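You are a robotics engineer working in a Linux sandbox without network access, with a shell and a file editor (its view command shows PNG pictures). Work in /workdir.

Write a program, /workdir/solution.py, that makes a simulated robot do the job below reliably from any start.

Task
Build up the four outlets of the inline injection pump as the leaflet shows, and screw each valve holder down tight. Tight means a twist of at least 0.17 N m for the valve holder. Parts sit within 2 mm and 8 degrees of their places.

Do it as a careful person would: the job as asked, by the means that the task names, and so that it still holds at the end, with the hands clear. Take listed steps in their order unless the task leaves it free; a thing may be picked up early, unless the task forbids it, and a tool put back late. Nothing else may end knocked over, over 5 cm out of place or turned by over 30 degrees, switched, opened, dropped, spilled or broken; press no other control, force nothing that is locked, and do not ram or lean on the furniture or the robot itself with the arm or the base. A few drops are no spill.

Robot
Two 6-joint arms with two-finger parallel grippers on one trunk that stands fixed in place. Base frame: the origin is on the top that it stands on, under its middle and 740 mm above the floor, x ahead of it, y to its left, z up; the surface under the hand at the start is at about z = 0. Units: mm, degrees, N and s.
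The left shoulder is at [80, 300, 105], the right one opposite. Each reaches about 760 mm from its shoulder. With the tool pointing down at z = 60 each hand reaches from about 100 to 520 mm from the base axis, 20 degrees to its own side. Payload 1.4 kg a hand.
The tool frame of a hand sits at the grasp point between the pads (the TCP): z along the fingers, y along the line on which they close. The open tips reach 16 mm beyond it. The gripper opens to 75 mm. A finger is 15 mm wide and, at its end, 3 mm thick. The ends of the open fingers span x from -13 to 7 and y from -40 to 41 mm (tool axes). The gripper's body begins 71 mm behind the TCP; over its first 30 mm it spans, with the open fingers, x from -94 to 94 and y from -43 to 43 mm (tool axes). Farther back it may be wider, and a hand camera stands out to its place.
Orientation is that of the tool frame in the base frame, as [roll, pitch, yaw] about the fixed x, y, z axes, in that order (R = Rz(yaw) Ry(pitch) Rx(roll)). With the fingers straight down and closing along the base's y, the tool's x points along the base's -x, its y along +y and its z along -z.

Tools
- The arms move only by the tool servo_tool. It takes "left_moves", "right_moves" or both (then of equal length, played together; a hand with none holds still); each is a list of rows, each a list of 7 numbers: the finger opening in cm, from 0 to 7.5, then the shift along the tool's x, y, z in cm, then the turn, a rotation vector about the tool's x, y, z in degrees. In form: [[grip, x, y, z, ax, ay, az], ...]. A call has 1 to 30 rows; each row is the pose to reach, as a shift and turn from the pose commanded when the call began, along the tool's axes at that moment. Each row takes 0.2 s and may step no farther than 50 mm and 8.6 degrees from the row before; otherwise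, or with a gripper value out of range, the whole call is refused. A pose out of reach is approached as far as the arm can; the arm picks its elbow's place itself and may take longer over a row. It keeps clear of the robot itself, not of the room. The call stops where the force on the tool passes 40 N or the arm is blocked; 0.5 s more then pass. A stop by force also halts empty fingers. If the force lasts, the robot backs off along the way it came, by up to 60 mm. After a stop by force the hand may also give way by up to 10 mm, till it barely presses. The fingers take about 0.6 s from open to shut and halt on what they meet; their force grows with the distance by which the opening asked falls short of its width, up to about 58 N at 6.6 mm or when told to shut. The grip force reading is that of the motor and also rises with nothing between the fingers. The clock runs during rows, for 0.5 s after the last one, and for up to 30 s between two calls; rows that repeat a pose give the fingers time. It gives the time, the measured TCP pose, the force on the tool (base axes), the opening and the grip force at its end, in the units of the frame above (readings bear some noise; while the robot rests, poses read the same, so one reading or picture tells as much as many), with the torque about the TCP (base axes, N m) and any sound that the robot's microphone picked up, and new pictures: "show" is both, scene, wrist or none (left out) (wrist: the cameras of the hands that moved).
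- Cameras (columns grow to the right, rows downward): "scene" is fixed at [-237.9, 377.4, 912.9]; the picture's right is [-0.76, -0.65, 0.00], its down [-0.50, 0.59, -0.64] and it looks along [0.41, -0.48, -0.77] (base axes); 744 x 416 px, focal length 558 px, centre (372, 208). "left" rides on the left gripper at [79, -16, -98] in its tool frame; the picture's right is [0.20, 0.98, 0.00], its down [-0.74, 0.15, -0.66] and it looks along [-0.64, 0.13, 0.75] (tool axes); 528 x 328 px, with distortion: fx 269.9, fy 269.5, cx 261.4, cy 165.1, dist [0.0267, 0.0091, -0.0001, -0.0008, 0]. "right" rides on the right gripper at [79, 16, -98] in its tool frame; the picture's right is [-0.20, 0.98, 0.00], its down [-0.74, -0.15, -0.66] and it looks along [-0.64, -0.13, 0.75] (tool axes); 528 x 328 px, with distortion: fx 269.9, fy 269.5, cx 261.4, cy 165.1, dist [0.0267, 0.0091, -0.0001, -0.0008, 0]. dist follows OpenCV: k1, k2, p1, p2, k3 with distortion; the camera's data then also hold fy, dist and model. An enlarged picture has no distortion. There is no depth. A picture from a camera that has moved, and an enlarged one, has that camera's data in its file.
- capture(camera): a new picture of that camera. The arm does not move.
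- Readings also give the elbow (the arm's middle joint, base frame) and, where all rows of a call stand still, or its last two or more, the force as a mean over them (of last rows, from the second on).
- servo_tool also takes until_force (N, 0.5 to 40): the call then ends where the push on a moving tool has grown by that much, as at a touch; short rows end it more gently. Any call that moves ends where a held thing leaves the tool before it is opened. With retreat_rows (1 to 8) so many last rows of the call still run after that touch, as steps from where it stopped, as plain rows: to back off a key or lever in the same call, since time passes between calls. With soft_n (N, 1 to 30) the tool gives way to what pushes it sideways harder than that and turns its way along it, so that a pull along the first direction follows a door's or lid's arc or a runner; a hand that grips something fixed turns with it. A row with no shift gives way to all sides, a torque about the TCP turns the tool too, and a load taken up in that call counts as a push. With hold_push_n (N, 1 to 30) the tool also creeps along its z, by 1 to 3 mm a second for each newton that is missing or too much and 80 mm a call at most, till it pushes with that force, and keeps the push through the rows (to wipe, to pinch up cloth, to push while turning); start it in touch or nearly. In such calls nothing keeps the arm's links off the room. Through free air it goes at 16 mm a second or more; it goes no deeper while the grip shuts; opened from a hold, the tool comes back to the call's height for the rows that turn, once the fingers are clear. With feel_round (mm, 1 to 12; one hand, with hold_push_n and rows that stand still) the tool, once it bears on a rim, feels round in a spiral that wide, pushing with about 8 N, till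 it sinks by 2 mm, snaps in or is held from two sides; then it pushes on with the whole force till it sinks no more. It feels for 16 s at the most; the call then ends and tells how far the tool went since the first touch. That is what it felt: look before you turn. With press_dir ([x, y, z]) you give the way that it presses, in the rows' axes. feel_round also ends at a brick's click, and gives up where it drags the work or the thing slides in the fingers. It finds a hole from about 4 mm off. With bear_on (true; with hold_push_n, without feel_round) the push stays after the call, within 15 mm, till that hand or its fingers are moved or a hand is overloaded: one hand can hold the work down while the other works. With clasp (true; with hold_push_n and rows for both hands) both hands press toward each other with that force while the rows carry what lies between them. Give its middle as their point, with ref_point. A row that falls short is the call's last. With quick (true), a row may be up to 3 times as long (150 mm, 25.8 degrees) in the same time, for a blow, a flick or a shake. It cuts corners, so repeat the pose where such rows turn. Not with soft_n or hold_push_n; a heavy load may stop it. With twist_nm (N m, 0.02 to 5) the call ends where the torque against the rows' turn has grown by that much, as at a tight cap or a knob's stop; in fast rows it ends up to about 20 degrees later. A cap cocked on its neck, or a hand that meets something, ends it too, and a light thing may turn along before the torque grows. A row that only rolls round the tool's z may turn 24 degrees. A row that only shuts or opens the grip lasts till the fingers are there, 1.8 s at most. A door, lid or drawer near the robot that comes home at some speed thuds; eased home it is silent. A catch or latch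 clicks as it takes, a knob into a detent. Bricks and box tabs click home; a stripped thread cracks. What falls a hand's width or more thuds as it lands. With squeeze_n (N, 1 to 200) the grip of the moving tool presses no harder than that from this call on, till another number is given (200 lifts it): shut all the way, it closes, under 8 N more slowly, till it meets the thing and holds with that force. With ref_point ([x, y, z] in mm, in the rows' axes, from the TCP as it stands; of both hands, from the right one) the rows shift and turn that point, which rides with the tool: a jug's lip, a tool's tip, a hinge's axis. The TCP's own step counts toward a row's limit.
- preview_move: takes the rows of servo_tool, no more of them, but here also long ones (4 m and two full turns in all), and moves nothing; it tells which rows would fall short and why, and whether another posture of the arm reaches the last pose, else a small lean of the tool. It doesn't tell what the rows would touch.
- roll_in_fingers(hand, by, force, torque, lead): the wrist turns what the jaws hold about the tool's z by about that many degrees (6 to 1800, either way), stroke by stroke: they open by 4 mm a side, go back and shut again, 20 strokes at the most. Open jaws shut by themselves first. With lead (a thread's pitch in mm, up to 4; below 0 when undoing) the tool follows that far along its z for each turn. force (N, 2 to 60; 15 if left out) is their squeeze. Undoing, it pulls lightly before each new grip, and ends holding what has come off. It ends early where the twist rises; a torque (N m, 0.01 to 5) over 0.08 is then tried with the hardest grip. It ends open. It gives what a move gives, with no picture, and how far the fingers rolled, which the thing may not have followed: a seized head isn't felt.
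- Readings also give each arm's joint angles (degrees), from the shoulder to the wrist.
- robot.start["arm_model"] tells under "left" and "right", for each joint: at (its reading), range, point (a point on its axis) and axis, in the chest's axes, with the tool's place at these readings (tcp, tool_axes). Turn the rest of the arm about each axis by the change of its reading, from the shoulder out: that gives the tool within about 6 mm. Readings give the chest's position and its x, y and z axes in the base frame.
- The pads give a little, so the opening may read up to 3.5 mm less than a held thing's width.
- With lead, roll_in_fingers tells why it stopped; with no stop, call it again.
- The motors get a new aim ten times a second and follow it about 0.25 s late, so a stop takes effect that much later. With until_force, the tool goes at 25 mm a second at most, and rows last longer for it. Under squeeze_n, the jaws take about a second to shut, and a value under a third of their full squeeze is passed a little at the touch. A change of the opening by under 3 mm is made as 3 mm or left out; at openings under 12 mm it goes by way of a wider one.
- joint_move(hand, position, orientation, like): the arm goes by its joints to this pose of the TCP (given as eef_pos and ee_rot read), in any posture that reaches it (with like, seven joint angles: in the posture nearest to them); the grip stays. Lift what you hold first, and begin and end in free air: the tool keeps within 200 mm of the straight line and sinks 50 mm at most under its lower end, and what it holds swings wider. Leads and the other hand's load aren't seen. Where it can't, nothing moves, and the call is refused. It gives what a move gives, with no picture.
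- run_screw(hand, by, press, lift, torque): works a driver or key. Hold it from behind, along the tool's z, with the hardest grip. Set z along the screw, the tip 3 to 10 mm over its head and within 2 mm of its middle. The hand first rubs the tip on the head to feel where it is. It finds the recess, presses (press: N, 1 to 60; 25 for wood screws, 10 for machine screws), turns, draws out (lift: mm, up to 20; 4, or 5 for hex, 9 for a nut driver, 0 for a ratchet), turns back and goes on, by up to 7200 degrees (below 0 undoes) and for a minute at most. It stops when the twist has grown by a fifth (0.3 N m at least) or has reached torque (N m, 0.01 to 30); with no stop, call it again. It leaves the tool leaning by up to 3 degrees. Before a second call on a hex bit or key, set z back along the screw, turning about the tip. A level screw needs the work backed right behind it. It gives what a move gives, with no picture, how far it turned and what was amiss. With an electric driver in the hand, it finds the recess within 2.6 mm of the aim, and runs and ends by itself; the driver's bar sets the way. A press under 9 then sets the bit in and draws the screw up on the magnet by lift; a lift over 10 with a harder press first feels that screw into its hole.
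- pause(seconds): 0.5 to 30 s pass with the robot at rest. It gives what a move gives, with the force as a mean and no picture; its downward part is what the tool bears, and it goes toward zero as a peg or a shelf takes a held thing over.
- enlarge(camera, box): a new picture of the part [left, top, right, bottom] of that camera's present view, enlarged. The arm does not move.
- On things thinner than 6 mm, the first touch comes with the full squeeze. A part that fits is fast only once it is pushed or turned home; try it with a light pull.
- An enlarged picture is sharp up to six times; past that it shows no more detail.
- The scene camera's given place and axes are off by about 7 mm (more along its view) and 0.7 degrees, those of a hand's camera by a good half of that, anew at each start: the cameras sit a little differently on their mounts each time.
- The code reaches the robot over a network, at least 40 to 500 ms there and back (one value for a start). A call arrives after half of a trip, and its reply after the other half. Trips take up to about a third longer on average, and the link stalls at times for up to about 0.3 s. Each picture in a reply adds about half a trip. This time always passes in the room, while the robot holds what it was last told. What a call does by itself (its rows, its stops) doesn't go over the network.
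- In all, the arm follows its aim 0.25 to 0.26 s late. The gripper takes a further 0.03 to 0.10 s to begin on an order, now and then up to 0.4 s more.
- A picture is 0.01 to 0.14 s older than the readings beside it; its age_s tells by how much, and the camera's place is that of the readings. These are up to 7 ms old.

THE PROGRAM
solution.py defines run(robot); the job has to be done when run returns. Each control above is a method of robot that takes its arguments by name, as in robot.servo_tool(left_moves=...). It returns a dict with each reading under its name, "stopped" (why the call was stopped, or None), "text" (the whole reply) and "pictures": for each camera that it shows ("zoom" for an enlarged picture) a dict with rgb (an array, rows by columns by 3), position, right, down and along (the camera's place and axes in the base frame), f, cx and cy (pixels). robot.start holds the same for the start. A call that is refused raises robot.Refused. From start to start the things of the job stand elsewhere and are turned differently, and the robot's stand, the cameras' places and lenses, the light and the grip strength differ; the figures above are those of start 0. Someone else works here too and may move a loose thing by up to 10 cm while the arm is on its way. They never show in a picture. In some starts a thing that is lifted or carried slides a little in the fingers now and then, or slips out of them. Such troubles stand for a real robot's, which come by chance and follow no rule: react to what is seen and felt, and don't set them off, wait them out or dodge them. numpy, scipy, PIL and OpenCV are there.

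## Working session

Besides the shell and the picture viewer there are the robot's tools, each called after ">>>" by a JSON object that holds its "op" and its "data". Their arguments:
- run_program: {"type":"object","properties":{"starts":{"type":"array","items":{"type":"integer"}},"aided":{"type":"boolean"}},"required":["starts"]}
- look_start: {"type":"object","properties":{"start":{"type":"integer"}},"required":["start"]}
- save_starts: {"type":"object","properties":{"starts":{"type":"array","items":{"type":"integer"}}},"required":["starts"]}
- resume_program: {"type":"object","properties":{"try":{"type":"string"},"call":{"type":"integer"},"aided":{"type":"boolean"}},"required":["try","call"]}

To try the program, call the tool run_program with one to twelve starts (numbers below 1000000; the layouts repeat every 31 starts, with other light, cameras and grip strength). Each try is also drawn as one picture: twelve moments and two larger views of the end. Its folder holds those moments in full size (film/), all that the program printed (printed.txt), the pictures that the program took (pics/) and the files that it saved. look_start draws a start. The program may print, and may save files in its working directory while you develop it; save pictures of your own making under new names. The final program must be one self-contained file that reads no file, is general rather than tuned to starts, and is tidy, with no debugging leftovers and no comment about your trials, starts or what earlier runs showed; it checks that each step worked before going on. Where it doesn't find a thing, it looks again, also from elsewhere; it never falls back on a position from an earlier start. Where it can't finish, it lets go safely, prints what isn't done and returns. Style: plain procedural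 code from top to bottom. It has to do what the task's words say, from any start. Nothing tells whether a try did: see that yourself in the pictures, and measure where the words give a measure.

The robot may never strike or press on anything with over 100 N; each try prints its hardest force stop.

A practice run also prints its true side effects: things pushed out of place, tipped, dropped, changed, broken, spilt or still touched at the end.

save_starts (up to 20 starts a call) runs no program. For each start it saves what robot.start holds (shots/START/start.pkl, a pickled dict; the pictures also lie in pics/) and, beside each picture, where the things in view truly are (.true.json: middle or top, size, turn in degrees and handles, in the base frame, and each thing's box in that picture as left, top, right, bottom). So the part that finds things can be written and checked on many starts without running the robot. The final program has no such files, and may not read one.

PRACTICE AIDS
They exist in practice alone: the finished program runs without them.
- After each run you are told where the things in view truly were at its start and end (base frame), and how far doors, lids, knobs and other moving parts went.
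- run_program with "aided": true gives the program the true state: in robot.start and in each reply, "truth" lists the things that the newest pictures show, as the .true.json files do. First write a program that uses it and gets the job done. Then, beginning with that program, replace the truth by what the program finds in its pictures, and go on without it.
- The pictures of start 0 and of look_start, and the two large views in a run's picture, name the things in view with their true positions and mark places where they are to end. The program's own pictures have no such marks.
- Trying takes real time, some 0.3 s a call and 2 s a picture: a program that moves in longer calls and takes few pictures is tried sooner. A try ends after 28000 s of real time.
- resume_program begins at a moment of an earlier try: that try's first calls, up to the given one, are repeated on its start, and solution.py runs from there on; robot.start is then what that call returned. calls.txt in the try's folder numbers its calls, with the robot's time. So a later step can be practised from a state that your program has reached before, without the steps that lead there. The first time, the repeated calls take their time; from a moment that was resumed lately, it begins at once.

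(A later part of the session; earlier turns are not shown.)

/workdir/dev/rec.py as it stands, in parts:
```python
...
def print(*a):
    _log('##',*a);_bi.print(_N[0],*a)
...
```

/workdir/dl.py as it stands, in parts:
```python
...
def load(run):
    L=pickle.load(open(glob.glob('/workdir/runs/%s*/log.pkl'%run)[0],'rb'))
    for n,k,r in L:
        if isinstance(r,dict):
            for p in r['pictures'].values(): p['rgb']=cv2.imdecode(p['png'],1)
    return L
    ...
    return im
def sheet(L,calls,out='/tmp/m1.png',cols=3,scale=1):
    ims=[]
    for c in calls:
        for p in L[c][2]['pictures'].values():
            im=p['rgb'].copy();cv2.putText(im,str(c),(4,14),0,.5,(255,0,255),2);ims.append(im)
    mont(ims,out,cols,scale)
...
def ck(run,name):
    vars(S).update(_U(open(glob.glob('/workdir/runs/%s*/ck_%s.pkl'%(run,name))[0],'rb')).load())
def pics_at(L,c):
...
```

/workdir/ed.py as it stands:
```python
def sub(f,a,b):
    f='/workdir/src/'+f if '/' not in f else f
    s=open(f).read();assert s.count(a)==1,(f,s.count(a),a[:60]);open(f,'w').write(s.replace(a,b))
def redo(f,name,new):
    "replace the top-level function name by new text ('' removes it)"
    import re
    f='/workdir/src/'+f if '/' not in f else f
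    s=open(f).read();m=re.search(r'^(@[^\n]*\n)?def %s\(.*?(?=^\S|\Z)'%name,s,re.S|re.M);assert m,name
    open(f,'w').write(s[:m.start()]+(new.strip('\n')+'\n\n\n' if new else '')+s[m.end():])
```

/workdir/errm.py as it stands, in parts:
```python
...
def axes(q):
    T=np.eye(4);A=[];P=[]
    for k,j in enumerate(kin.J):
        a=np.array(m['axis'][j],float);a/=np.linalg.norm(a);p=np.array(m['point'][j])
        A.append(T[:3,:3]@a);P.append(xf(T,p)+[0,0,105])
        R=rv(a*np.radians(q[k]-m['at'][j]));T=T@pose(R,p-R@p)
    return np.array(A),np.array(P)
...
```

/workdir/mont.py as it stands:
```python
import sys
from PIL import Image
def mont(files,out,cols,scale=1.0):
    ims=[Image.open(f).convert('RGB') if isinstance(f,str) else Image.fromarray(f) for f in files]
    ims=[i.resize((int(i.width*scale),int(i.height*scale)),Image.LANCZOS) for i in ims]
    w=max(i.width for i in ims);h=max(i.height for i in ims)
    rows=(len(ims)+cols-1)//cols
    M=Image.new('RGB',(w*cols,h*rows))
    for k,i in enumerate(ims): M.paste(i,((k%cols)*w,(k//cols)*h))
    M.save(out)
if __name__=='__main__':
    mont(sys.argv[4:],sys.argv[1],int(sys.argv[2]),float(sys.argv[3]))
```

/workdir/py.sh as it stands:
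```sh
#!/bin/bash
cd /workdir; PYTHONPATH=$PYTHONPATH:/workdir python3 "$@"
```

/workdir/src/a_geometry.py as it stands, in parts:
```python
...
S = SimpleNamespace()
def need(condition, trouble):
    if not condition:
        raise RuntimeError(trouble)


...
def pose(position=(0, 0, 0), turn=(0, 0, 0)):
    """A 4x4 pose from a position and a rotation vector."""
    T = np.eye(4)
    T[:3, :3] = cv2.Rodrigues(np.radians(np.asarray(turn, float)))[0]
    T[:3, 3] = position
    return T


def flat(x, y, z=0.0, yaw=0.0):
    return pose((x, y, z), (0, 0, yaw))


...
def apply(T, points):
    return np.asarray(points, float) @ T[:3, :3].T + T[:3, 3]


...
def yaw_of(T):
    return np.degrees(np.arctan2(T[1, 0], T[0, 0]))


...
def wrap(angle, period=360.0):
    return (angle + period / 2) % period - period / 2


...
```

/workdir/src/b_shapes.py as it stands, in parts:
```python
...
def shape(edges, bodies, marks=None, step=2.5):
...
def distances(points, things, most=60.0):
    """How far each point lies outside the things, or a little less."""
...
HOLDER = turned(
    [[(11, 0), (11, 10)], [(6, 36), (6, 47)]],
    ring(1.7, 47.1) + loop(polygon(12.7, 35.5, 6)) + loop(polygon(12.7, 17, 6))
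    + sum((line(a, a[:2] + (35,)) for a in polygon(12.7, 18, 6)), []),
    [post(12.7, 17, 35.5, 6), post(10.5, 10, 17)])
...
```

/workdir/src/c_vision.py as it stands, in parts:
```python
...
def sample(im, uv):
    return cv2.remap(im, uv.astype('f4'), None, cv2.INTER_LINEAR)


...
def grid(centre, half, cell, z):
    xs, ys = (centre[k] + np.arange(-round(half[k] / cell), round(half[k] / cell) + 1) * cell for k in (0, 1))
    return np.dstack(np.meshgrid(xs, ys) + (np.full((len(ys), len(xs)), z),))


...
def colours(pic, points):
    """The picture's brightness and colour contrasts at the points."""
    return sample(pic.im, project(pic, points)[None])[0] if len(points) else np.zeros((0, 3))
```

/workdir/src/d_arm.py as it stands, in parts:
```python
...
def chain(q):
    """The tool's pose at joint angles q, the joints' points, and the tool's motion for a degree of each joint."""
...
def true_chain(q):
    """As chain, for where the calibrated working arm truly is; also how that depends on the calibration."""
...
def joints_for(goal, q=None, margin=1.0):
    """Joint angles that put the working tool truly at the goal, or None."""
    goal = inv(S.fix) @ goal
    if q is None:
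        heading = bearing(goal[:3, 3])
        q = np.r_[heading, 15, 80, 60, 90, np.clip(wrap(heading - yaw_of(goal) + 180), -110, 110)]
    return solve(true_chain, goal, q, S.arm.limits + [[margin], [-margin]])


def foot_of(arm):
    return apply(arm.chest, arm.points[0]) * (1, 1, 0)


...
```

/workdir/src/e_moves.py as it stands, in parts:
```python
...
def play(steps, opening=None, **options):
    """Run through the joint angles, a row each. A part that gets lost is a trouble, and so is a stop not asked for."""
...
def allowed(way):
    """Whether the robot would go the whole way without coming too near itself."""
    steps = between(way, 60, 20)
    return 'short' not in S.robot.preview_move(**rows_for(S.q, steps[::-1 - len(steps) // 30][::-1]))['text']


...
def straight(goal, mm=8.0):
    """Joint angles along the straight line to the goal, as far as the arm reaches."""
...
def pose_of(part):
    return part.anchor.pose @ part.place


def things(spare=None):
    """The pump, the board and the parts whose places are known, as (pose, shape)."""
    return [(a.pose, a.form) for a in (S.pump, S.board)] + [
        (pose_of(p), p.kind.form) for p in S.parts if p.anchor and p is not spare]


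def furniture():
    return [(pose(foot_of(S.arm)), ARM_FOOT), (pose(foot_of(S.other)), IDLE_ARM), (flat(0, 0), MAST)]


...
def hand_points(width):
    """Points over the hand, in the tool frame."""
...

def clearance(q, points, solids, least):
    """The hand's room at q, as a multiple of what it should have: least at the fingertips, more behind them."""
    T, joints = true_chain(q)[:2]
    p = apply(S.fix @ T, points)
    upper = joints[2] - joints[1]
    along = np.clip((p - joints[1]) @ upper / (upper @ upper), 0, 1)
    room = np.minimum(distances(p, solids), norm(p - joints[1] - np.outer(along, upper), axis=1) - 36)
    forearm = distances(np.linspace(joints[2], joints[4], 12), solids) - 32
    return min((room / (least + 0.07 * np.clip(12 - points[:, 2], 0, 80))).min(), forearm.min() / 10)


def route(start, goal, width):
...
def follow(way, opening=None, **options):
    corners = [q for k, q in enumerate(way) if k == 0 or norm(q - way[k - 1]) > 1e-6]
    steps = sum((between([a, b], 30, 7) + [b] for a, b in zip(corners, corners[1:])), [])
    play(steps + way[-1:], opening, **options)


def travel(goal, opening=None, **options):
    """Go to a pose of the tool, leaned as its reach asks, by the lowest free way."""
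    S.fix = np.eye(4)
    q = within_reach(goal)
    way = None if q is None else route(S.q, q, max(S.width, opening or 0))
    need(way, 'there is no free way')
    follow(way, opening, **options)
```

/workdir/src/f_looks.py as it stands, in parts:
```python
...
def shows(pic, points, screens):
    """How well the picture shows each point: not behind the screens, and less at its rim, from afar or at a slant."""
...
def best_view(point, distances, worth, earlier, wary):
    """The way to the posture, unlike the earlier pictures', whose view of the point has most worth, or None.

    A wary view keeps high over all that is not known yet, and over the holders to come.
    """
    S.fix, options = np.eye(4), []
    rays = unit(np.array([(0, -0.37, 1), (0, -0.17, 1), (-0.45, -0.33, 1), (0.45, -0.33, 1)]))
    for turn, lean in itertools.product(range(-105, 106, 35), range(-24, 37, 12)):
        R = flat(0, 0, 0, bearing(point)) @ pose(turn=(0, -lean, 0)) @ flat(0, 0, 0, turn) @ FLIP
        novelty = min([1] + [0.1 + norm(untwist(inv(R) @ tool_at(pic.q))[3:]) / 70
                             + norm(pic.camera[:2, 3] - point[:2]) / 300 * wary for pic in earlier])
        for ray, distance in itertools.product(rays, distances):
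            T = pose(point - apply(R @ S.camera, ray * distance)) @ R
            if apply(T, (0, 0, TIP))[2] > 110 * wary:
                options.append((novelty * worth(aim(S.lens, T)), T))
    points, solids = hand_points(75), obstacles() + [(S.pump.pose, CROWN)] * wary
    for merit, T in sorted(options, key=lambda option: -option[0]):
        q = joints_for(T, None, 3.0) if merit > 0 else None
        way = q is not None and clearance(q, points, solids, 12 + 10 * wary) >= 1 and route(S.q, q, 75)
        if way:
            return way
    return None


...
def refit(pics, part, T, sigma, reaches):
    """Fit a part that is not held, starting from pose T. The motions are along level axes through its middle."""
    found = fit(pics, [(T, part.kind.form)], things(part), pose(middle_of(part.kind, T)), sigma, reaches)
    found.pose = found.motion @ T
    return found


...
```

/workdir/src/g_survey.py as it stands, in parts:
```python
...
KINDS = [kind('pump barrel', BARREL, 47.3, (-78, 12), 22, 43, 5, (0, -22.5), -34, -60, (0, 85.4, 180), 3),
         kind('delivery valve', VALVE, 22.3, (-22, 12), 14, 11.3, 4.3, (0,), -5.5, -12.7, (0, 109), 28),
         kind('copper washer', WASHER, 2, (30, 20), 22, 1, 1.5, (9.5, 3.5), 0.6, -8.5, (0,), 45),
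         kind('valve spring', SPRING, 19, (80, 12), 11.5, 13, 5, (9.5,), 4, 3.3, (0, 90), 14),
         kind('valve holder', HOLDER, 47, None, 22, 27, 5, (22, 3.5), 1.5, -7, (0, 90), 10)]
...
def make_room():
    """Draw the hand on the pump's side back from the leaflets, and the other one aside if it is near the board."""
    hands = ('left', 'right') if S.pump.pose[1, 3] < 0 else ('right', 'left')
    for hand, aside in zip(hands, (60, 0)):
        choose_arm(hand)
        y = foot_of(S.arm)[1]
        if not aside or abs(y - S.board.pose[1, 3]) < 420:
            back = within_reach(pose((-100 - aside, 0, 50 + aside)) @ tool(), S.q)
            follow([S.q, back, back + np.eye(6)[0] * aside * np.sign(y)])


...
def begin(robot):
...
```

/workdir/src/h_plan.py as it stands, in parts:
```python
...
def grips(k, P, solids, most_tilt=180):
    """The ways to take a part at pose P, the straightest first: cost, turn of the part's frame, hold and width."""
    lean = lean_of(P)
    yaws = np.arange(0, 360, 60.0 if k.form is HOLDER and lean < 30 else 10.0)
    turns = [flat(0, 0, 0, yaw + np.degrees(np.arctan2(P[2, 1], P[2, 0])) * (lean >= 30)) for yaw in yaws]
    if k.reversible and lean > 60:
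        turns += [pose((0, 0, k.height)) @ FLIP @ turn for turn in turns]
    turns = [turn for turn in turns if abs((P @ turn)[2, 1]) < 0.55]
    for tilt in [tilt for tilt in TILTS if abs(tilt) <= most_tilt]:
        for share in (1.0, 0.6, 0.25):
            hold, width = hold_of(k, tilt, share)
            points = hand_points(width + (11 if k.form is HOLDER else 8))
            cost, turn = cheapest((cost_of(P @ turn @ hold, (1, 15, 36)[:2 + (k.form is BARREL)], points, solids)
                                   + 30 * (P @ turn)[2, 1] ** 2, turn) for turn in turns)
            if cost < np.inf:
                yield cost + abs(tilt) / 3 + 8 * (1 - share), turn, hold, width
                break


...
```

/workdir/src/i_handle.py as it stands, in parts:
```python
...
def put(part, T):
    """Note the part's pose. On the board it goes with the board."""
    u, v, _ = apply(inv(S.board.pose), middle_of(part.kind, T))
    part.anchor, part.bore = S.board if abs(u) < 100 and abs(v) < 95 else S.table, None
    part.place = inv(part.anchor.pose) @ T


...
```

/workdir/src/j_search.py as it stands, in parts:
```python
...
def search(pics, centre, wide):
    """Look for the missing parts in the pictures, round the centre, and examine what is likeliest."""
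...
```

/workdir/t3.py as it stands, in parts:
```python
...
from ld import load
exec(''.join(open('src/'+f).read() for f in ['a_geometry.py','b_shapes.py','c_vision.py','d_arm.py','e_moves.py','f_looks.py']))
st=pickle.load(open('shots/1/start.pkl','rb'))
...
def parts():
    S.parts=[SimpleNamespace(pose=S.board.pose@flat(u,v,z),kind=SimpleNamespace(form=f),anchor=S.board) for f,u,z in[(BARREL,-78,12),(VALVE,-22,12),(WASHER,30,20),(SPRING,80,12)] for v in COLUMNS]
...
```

```bash
cd /workdir; cat > /tmp/a.py <<'E'
from dl import *
import re,collections
st=pickle.load(open('shots/0/start.pkl','rb'));begin(SimpleNamespace(start=st))
print(S.arm.axes.round(2).tolist(),S.arm.zero,'\n',S.other.axes.round(2).tolist(),S.other.zero,S.arm.points.round().tolist(),S.camera[:3,3])
out=pickle.load(open('runs/021_start0/prev.pkl','rb'))
print(collections.Counter(re.sub(r'-?[\d.]+','N',t)[:150] for q,t in out).most_common(6))
print([t for q,t in out if 'row 6' in t][:2])
E
./py.sh /tmp/a.py
```

```text
[[0.0, 0.0, 1.0], [-0.0, 1.0, 0.0], [-0.0, 1.0, 0.0], [-0.0, 1.0, 0.0], [-1.0, -0.0, -0.01], [0.01, 0.0, -1.0]] [ 0.21 24.87 72.82 81.8  89.74  0.43] 
 [[0.0, 0.0, -1.0], [0.0, 1.0, 0.0], [0.0, 1.0, 0.0], [0.0, 1.0, 0.0], [1.0, -0.0, 0.0], [-0.0, 0.0, 1.0]] [ 0.25 24.87 72.76 82.19 89.77  0.54] [[60.0, -300.0, -41.0], [80.0, -300.0, 0.0], [191.0, -300.0, 240.0], [442.0, -299.0, 266.0], [482.0, -298.0, 193.0], [443.0, -298.0, 157.0]] [ 78.20082363  16.03802867 -98.10353113]
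[('every row is in reach', 294), ("right hand would fall short: row N (row N: the arm would meet the robot's body; short by N mm and N degrees; no clear posture reaches the last pose fr", 128), ('right hand would fall short: row N, N, N, N (row N: the arm would meet the other arm; short by N mm and N degrees; no clear posture reaches the last p', 15), ('right hand would fall short: row N, N, N (row N: the arm would meet the other arm; short by N mm and N degrees; another posture of the arm reaches the', 13), ('right hand would fall short: row N, N (row N: the arm would meet the other arm; short by N mm and N degrees; another posture of the arm reaches the la', 12), ('right hand would fall short: row N, N, N (row N: the arm would meet the other arm; short by N mm and N degrees; no clear posture reaches the last pose', 11)]
["right hand would fall short: row 6 (row 6: the arm would meet the robot's body; short by 49.0 mm and 2.0 degrees; no clear posture reaches the last pose from here)", "right hand would fall short: row 6 (row 6: the arm would meet the robot's body; short by 20.0 mm and 2.0 degrees; no clear posture reaches the last pose from here)"]
```

```bash
cd /workdir; python3 - <<'E'
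from ed import *
sub('d_arm.py','''        q = np.r_[heading, 15, 80, 60, 90, np.clip(wrap(heading - yaw_of(goal) + 180), -110, 110)]''','''        side = np.sign(S.arm.axes[0, 2])
        q = np.r_[side * heading, 15, 80, 60, 90, side * np.clip(wrap(heading - yaw_of(goal) + 180), -110, 110)]''')
sub('g_survey.py','''        y = foot_of(S.arm)[1]
        if not aside or abs(y - S.board.pose[1, 3]) < 420:''','''        if not aside or abs(foot_of(S.arm)[1] - S.board.pose[1, 3]) < 420:''')
sub('g_survey.py','back + np.eye(6)[0] * aside * np.sign(y)]','back - (aside, 0, 0, 0, 0, 0)]')
E
cat > /tmp/a.py <<'E'
from dl import *
import re,collections
st=pickle.load(open('shots/0/start.pkl','rb'));begin(SimpleNamespace(start=st))
out=pickle.load(open('runs/021_start0/prev.pkl','rb'));P=hand_points(75);rows=[]
for q,t in out:
    if 'other arm' in t or ('short' in t and "robot's body" not in t): continue
    m=re.search(r'short by ([\d.]+)',t);T,j=chain(q)[:2];p=apply(T,P);u=j[2]-j[1];a=np.clip((p-j[1])@u/(u@u),0,1)
    du=norm(p-j[1]-np.outer(a,u),axis=1)-36;df=distances(p,furniture()[:1]);dm=distances(p,furniture()[2:]);f=j[4]-j[2]
    rows.append((bool(m),min(du.min(),df.min(),dm.min()),du.min(),df.min(),dm.min(),*P[np.minimum(du,df).argmin()],float(m[1]) if m else 0,*q[1:],clearance(q,P,furniture(),0.8)))
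R=np.array(rows)
print('failing with most room');print(R[R[:,0]==1][np.argsort(-R[R[:,0]==1][:,1])][:22].round(1))
print('passing with least room');print(R[R[:,0]==0][np.argsort(R[R[:,0]==0][:,1])][:22].round(1))
E
./py.sh /tmp/a.py
```

```text
failing with most room
[[   1.    24.6   24.6   38.9   60.    99.2   16.  -110.1    4.    11.9  122.2   79.3   88.5  -13.6    2.8]
 [   1.    23.7   23.7   26.3   60.   -24.   -67.5  -66.    12.   -25.3  141.2   66.1   90.6   80.5    2.8]
 [   1.    20.1   20.1   22.3   60.     6.5  -37.5  -20.     8.   -15.8  136.    76.4   91.8   19.3    2.8]
 [   1.    17.5   17.5   25.    60.     6.5  -54.1  -31.    15.   -24.5  140.    71.4   91.2   26.3    2.8]
 [   1.    17.1   31.2   17.1   60.    -5.6   37.5   17.5   23.    -6.1  135.2   66.1   87.7  -34.6    2.8]
 [   1.    16.4   16.4   25.9   60.     6.5   58.7  -43.    38.   -11.4  137.6   70.    86.5  -49.6    2.8]
 [   1.    12.6   12.6   15.9   60.   -13.8   67.5  -66.    19.   -51.   155.1   55.4  100.7  -66.9    2. ]
 [   1.    10.9   10.9   11.2   60.     6.5  -49.9  -20.    11.    -5.9  135.    76.5   94.5   41.1    2.8]
 [   1.    10.2   10.2   16.8   60.     6.5  -37.5  -43.    35.   -26.9  142.2   71.    91.3   27.9    2.2]
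 [   1.     8.4   19.4    8.4   60.     6.5   45.6   -9.     6.   -33.8  154.9   51.3   92.8  -63.5    2.5]
 [   1.     8.2    8.2   28.1   60.    81.2   34.  -110.1    4.   -53.2  137.3   71.   100.   -22.     1.3]
 [   1.     6.7    6.7   16.    60.     6.5  -42.2    7.     6.   -46.2  130.1   84.4   83.    42.3    2.8]
 [   1.     6.6    9.     6.6   60.     6.5  -40.5   17.5   44.   -29.   146.9   60.2   89.5   40.1    1.4]
 [   1.     6.6    6.6   18.    60.     6.5   45.6   -9.     4.   -41.3  132.9   79.7   93.5  -39.4    2.2]
 [   1.     5.7    5.7   10.8   60.    81.2   -2.  -110.1   27.   -31.7  152.5   37.1   89.     6.4    0.9]
 [   1.     5.     5.    16.7   60.   -34.1  -67.5  -66.    12.   -54.1  153.1   59.8   78.1   76.7    0.8]
 [   1.     4.8    4.8   15.2   60.     6.5  -49.9  -20.    11.   -55.   138.5   76.6   81.2   15.2    1.5]
 [   1.     4.7    4.7   16.1   60.     6.5  -37.5   13.    12.   -32.3  131.1   84.8   90.6   18.8    2.8]
 [   1.     4.6    4.6   20.9   60.    81.2   34.  -110.1    8.   -34.6  134.9   79.3   90.1  -23.2    0.7]
 [   1.     4.4    4.4   12.8   60.    81.2   34.  -110.1   22.   -17.8  140.1   59.7   89.8  -21.8    0.7]
 [   1.     4.2    4.2   11.7   60.    99.2   16.  -110.1   22.   -32.1  150.6   34.8   91.5   -8.7    0.7]
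 [   1.     3.8    3.8   15.7   60.    -3.6   67.5  -66.     6.   -29.1  144.8   65.2   89.7  -67.8    0.6]]
passing with least room
[[   0.     5.3   54.7    5.3   60.    -5.6  -37.5   17.5    0.    10.7  131.1   68.2   94.    39.9    2.8]
 [   0.     8.1    8.1   36.6   60.    99.2   16.  -110.1    0.   -56.9  131.5   79.4   85.8    2.6    1.3]
 [   0.     8.2    8.2   42.7   60.    81.2   -2.  -110.1    0.   -47.4  139.7   66.7   87.1   11.1    1.3]
 [   0.     8.4    8.4   17.2   60.   -34.1  -63.7  -56.     0.   -46.8  142.5   70.8   83.2   76.2    1.4]
 [   0.     9.3    9.3   17.5   60.   -28.8  -58.7  -43.     0.   -55.3  139.2   77.5   73.5   58.4    1.8]
 [   0.     9.5    9.5   60.    60.    99.2   16.  -110.1    0.   -28.4  131.7   68.8   90.6  -12.2    1.5]
 [   0.     9.7   16.4    9.7   60.     6.5  -40.5   17.5    0.    -6.4  138.4   72.6   93.8   32.     2.8]
 [   0.     9.9    9.9   21.    60.     6.5   40.5   17.5    0.   -11.6  127.8   84.5   86.6  -35.9    2.8]
 [   0.    11.1   11.1   13.    60.     6.5  -37.5   13.     0.     3.6  130.6   84.6   92.9   18.9    2.8]
 [   0.    13.1   13.1   20.8   60.     6.5   54.1  -31.     0.   -41.6  136.9   72.9   94.   -34.5    2.8]
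 [   0.    13.5   13.5   44.2   60.    99.2   16.  -110.1    0.   -10.9  132.4   64.9   90.     0.7    2.1]
 [   0.    13.7   13.7   60.    60.    99.2   16.  -110.1    0.   -41.3  127.1   75.    90.7   -3.3    2.1]
 [   0.    14.    14.    24.6   60.     6.5  -54.1  -31.     0.   -27.5  135.2   74.2   90.5   46.2    2.8]
 [   0.    14.3   14.3   24.3   60.     6.5   54.1  -31.     0.   -46.   136.1   73.5   96.4  -32.9    2.8]
 [   0.    14.7   14.7   26.6   60.     8.   -43.   -92.     0.   -53.7  153.2   53.    78.4   38.     2.3]
 [   0.    15.    18.6   15.    60.     6.5  -40.5   17.5    0.     5.6  131.4   79.2   96.9   65.5    2.8]
 [   0.    15.    15.2   15.    60.     6.5  -40.5   17.5    0.    -1.1  133.3   78.4   96.5   69.     2.8]
 [   0.    15.3   15.3   22.4   60.    99.2   16.  -110.1    0.   -24.   138.4   48.    91.   -10.3    2.4]
 [   0.    15.4   15.4   19.5   60.    -3.6  -67.5  -66.     0.   -18.   144.9   62.5   92.7   75.7    2.5]
 [   0.    15.7   15.7   24.6   60.   -55.2  -58.7  -43.     0.   -54.   138.9   75.    76.5   80.6    2.8]
 [   0.    15.9   15.9   20.8   60.    -1.8  -49.9  -20.     0.    -7.6  132.    82.2   96.1   77.3    2.8]
 [   0.    16.1   55.7   16.1   60.     6.5   37.5   17.5    0.    -5.6  133.9   61.4   88.2  -49.3    2.8]]
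```

```bash
cd /workdir; python3 - <<'E'
from ed import *
redo('e_moves.py','clearance','''
def clearance(q, points, solids, least):
    """The hand's room at q, as a multiple of what it should have: least at the fingertips, more behind them."""
    T, joints = true_chain(q)[:2]
    p, upper = apply(S.fix @ T, points), joints[2] - joints[1]
    along = np.clip((p - joints[1]) @ upper / (upper @ upper), 0, 1)
    own = min(norm(p - joints[1] - np.outer(along, upper), axis=1).min() - 36, distances(p, furniture()[:1]).min())
    forearm = distances(np.linspace(joints[2], joints[4], 12), solids).min() - 32
    room = distances(p, solids) / (least + 0.07 * np.clip(12 - points[:, 2], 0, 80))
    return min(room.min(), own / 20, forearm / 10, *(norm(q - barred) / 15 for barred in S.barred))
''')
redo('e_moves.py','settle','''
def rocking(q):
    """Joint angles that rock about q ever less, so that friction leaves the joints on it."""
    return [q + share * np.array([0.5, 0.4, -0.8, 0.6, 0.8, 0.8]) for share in (1, -0.8, 0.6, -0.4, 0.2, 0)]


def settle(goal, **options):
    q = joints_for(goal, S.q, 0.0)
    need(q is not None, 'a place is out of reach')
    play(straight(goal, 6)[:-1] + rocking(q), **options)
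''')
sub('e_moves.py','play(steps + way[-1:], opening, **options)','play(steps + rocking(way[-1]), opening, **options)')
sub('e_moves.py','''    need(way, 'there is no free way')
''','''    if q is not None and not (way and allowed(way)):
        S.barred.append(q)
        way = None
    need(way, 'there is no free way')
''')
sub('f_looks.py','''        if way:
            return way
''','''        if way and allowed(way):
            return way
''')
sub('i_handle.py','''    if way:
        follow''','''    if way and allowed(way):
        follow''')
sub('g_survey.py',"(30, 20), 22, 1, 1.5,","(30, 20), 22, 1, 2.3,")
sub('h_plan.py','''            points = hand_points(width + (11 if k.form is HOLDER else 8))''','''            points = np.vstack([hand_points(width + (11 if k.form is HOLDER else 8)), hand_points(width - 2)[:48]])''')
E
cat >> src/c_vision.py <<'E'
def changes(pic, before):
    """Where the picture differs from an earlier one from the same posture."""
    grey = [cv2.cvtColor(p.rgb, cv2.COLOR_RGB2GRAY) for p in (pic, before)]
    flow = cv2.DISOpticalFlow_create(cv2.DISOPTICAL_FLOW_PRESET_MEDIUM).calc(*grey, None)
    pixels = np.dstack(np.meshgrid(*map(np.arange, grey[0].shape[::-1])))
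    then = sample(before.im, pixels + cv2.GaussianBlur(flow, (0, 0), 6))
    beyond = [np.maximum(a - cv2.dilate(b, None), cv2.erode(b, None) - a).clip(0) for a, b in ((pic.im, then), (then, pic.im))]
    return cv2.morphologyEx((norm(np.maximum(*beyond), axis=2) > 0.1).astype('u1'), cv2.MORPH_CLOSE, None) * (then[..., 0] > 0)


E
cat > /tmp/a.py <<'E'
from dl import *
import re
run=sys.argv[1];rnd=sys.argv[2];L=load(run);begin(SimpleNamespace(start=L[0][2]));ck(run,'s');S.barred=[];S.opening=75
ims=[]
for l in open(glob.glob('runs/%s*/detail.txt'%run)[0]):
    w=l.split()
    if w[1]=='REVISIT' and w[2]==rnd:
        pic=pics_at(L,int(w[0]))[0];b=S.before[int(w[3])];t=time.time();m=changes(pic,b)
        im=pic.rgb.copy();im[m>0]=im[m>0]*.4+np.array([150,0,150]);ims.append(im)
print(time.time()-t);mont(ims[:12],'/tmp/m1.png',4,.9)
E
./py.sh /tmp/a.py 020_start6 1
```

```text
0.02296161651611328
```

View /tmp/m1.png

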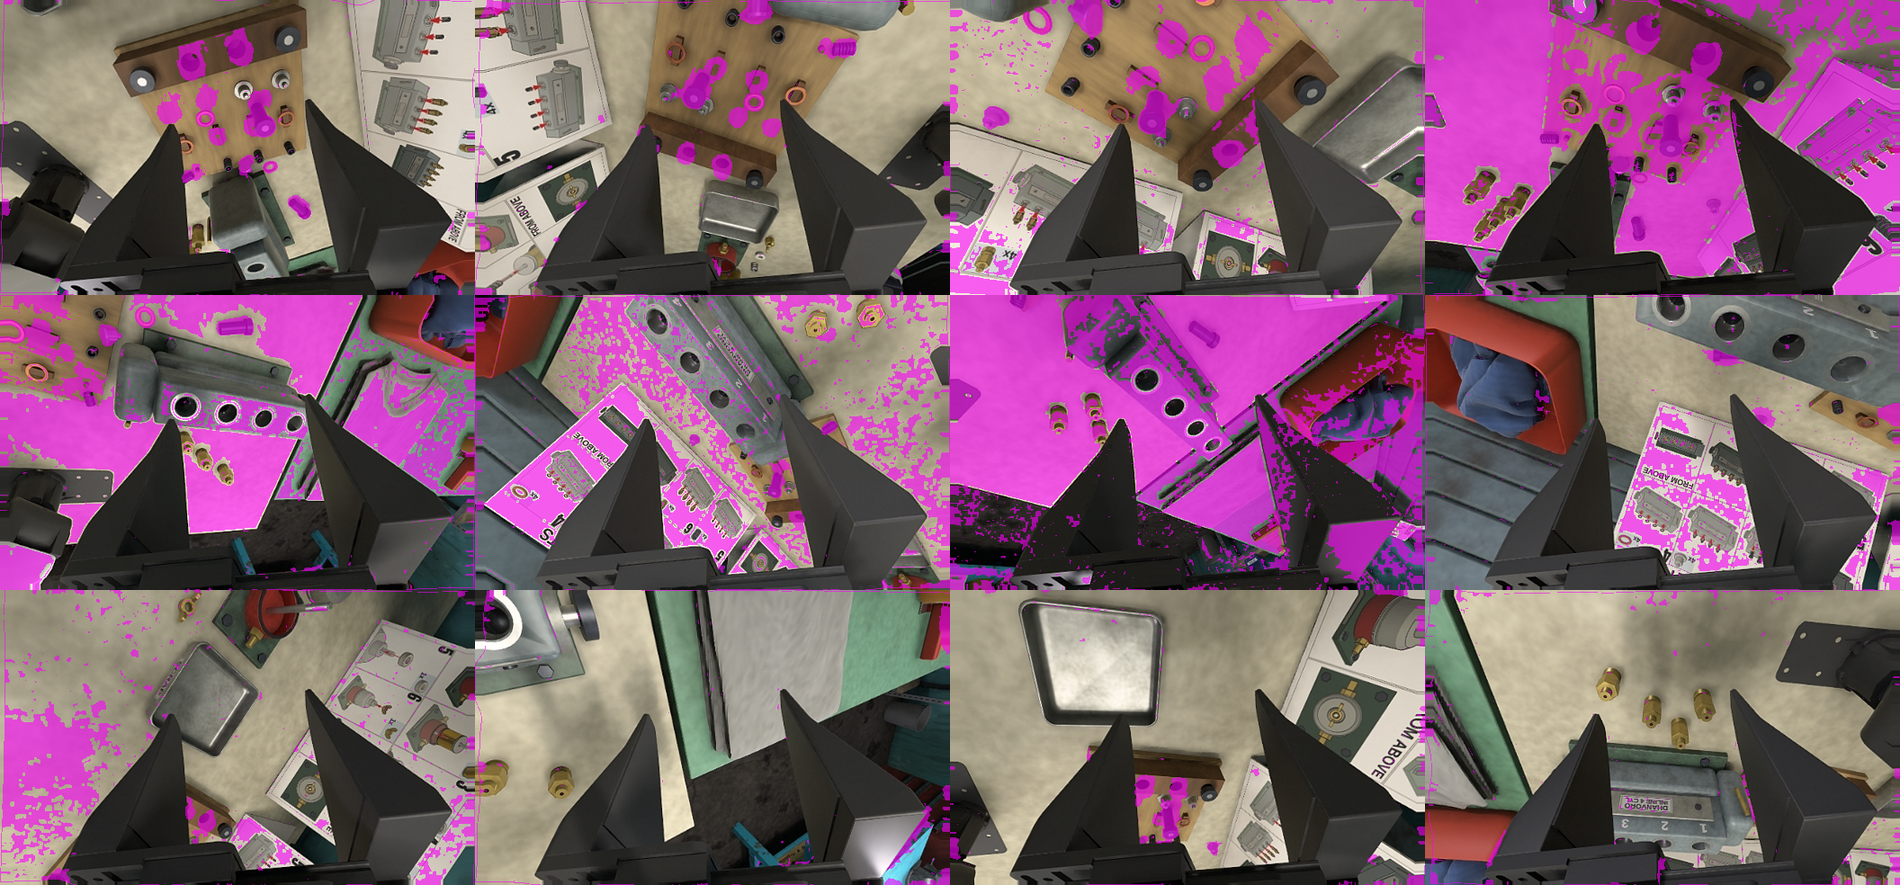

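```bash
cd /workdir; python3 - <<'E'
from ed import *
redo('c_vision.py','changes','''
def changes(pic, before):
    """Where the picture differs from an earlier one from the same posture, apart from the exposure and soft shadows."""
    grey = [cv2.cvtColor(p.rgb, cv2.COLOR_RGB2GRAY) for p in (pic, before)]
    flow = cv2.DISOpticalFlow_create(cv2.DISOPTICAL_FLOW_PRESET_MEDIUM).calc(*grey, None)
    pixels = np.dstack(np.meshgrid(*map(np.arange, grey[0].shape[::-1]))) + cv2.GaussianBlur(flow, (0, 0), 6)
    now, then = pic.im, sample(before.im, pixels.clip(0, np.array(grey[0].shape[::-1]) - 1))
    then[..., 0] *= np.median(now[..., 0] / then[..., 0])
    then += (cv2.medianBlur((128.5 + 100 * (now - then)).clip(0, 255).astype('u1'), 91) - np.float32(128)) / 100
    beyond = [np.maximum(a - cv2.dilate(b, None), cv2.erode(b, None) - a) for a, b in ((now, then), (then, now))]
    changed = (norm(np.maximum(*beyond).clip(0), axis=2) > 0.11).astype('u1')
    return cv2.morphologyEx(cv2.medianBlur(changed, 3), cv2.MORPH_CLOSE, None)
''')
E
./py.sh /tmp/a.py 020_start6 1; cp /tmp/m1.png /tmp/m3.png;  ./py.sh /tmp/a.py 020_start0 1; python3 mont.py /tmp/m2.png 1 .85 /tmp/m3.png /tmp/m1.png; cp /tmp/a.py t6.py
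cat > /tmp/b.py <<'E'
from dl import *
for run in ('020_start0','020_start6'):
    L=load(run);begin(SimpleNamespace(start=L[0][2]));ck(run,'s');S.barred=[];S.opening=75;print(run,'table',S.beige.round(2))
    hs={'020_start0':[],'020_start6':[(126,-482),(173,-504),(143,-544)]}[run]
    for p,m in zip(S.parts[16:],hs): put(p,flat(m[0]-10,m[1]))
    for p in S.parts[16:]:
        if p.anchor:
            f=max((refit(S.before,p,pose_of(p)@flat(0,0,0,y),(6,6,.1,.1,.1,15),(8,6,4,3,2,1.5,1,.7)) for y in(0,20,40)),key=lambda f:f.score);put(p,f.pose);print(f.x.round(1),f.score)
    for k in KINDS:
        c=[]
        core=k.form.middle+np.vstack([(k.form.corners-k.form.middle)*(.8,.8,s) for s in(.85,.4)])
        for pic in S.before:
            for p in S.parts:
                if p.kind is k and p.anchor:
                    P=apply(pose_of(p),core);v=shows(pic,P,things(p)+furniture())>.3
                    if v.mean()>.3: c.append(np.median(colours(pic,P[v]),0))
        if c: print('  ',k.name,len(c),np.percentile(c,[3,50,97],axis=0).T.round(2).tolist())
    for n,P in(('wood',apply(S.board.pose,grid((5,0),(0,80),10,12)[:,0])),('block',apply(S.board.pose,grid((-78,0),(0,45),45,44)[:,0])),('pump',apply(S.pump.pose,grid((0,0),(50,0),50,0)[0]))):
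        c=np.vstack([colours(pic,P[shows(pic,P,furniture())>.3]) for pic in S.before]);print('  ',n,np.percentile(c,[10,50,90],axis=0).T.round(2).tolist())
E
./py.sh /tmp/b.py | sed 's/\([0-9]\.[0-9][0-9]\)[0-9]*/\1/g'
```

```text
0.029249191284179688
0.02788710594177246
020_start0 table [2.53 0.13 0.09]
   pump barrel 12 [[1.18, 1.36, 1.52], [-0.18, -0.04, 0.03], [-0.0, 0.01, 0.03]]
   delivery valve 19 [[1.69, 2.02, 2.69], [-0.03, 0.02, 0.09], [0.02, 0.06, 0.07]]
   copper washer 22 [[1.51, 1.96, 2.24], [0.7, 0.82, 0.86], [-0.07, -0.04, 0.03]]
   valve spring 18 [[1.31, 1.49, 1.78], [-0.08, -0.02, 0.41], [-0.0, 0.01, 0.18]]
   wood [[1.73, 2.06, 2.34], [0.48, 0.53, 0.57], [0.13, 0.15, 0.16]]
   block [[1.44, 1.59, 1.95], [-0.05, 0.51, 0.6], [0.0, 0.04, 0.05]]
   pump [[1.88, 2.18, 2.37], [-0.2, -0.18, -0.17], [0.06, 0.07, 0.09]]
020_start6 table [2.39 0.25 0.09]
[ 2.1 -0.3  0.  -0.1  0.  15.6] 0.59
[ 2.3  0.1  0.1 -0.   0.1 -2.9] 0.60
[ 2.4 -0.3  0.1 -0.   0.   5.5] 0.53
   pump barrel 17 [[1.2, 1.27, 1.76], [-0.09, -0.02, 0.09], [-0.01, -0.01, 0.01]]
   delivery valve 19 [[1.76, 2.0, 2.43], [0.09, 0.11, 0.23], [0.03, 0.04, 0.06]]
   copper washer 19 [[1.7, 2.03, 2.24], [0.78, 0.88, 0.96], [-0.07, -0.06, 0.02]]
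   valve spring 16 [[1.23, 1.3, 1.37], [0.07, 0.15, 0.25], [-0.01, 0.01, 0.05]]
   valve holder 11 [[1.79, 1.92, 2.18], [0.77, 0.82, 0.91], [0.3, 0.33, 0.36]]
   wood [[1.88, 2.02, 2.16], [0.61, 0.64, 0.69], [0.12, 0.13, 0.15]]
   block [[1.42, 1.62, 1.79], [0.49, 0.63, 0.69], [0.01, 0.03, 0.04]]
   pump [[1.96, 2.14, 2.35], [-0.08, -0.04, -0.03], [0.06, 0.07, 0.08]]
```

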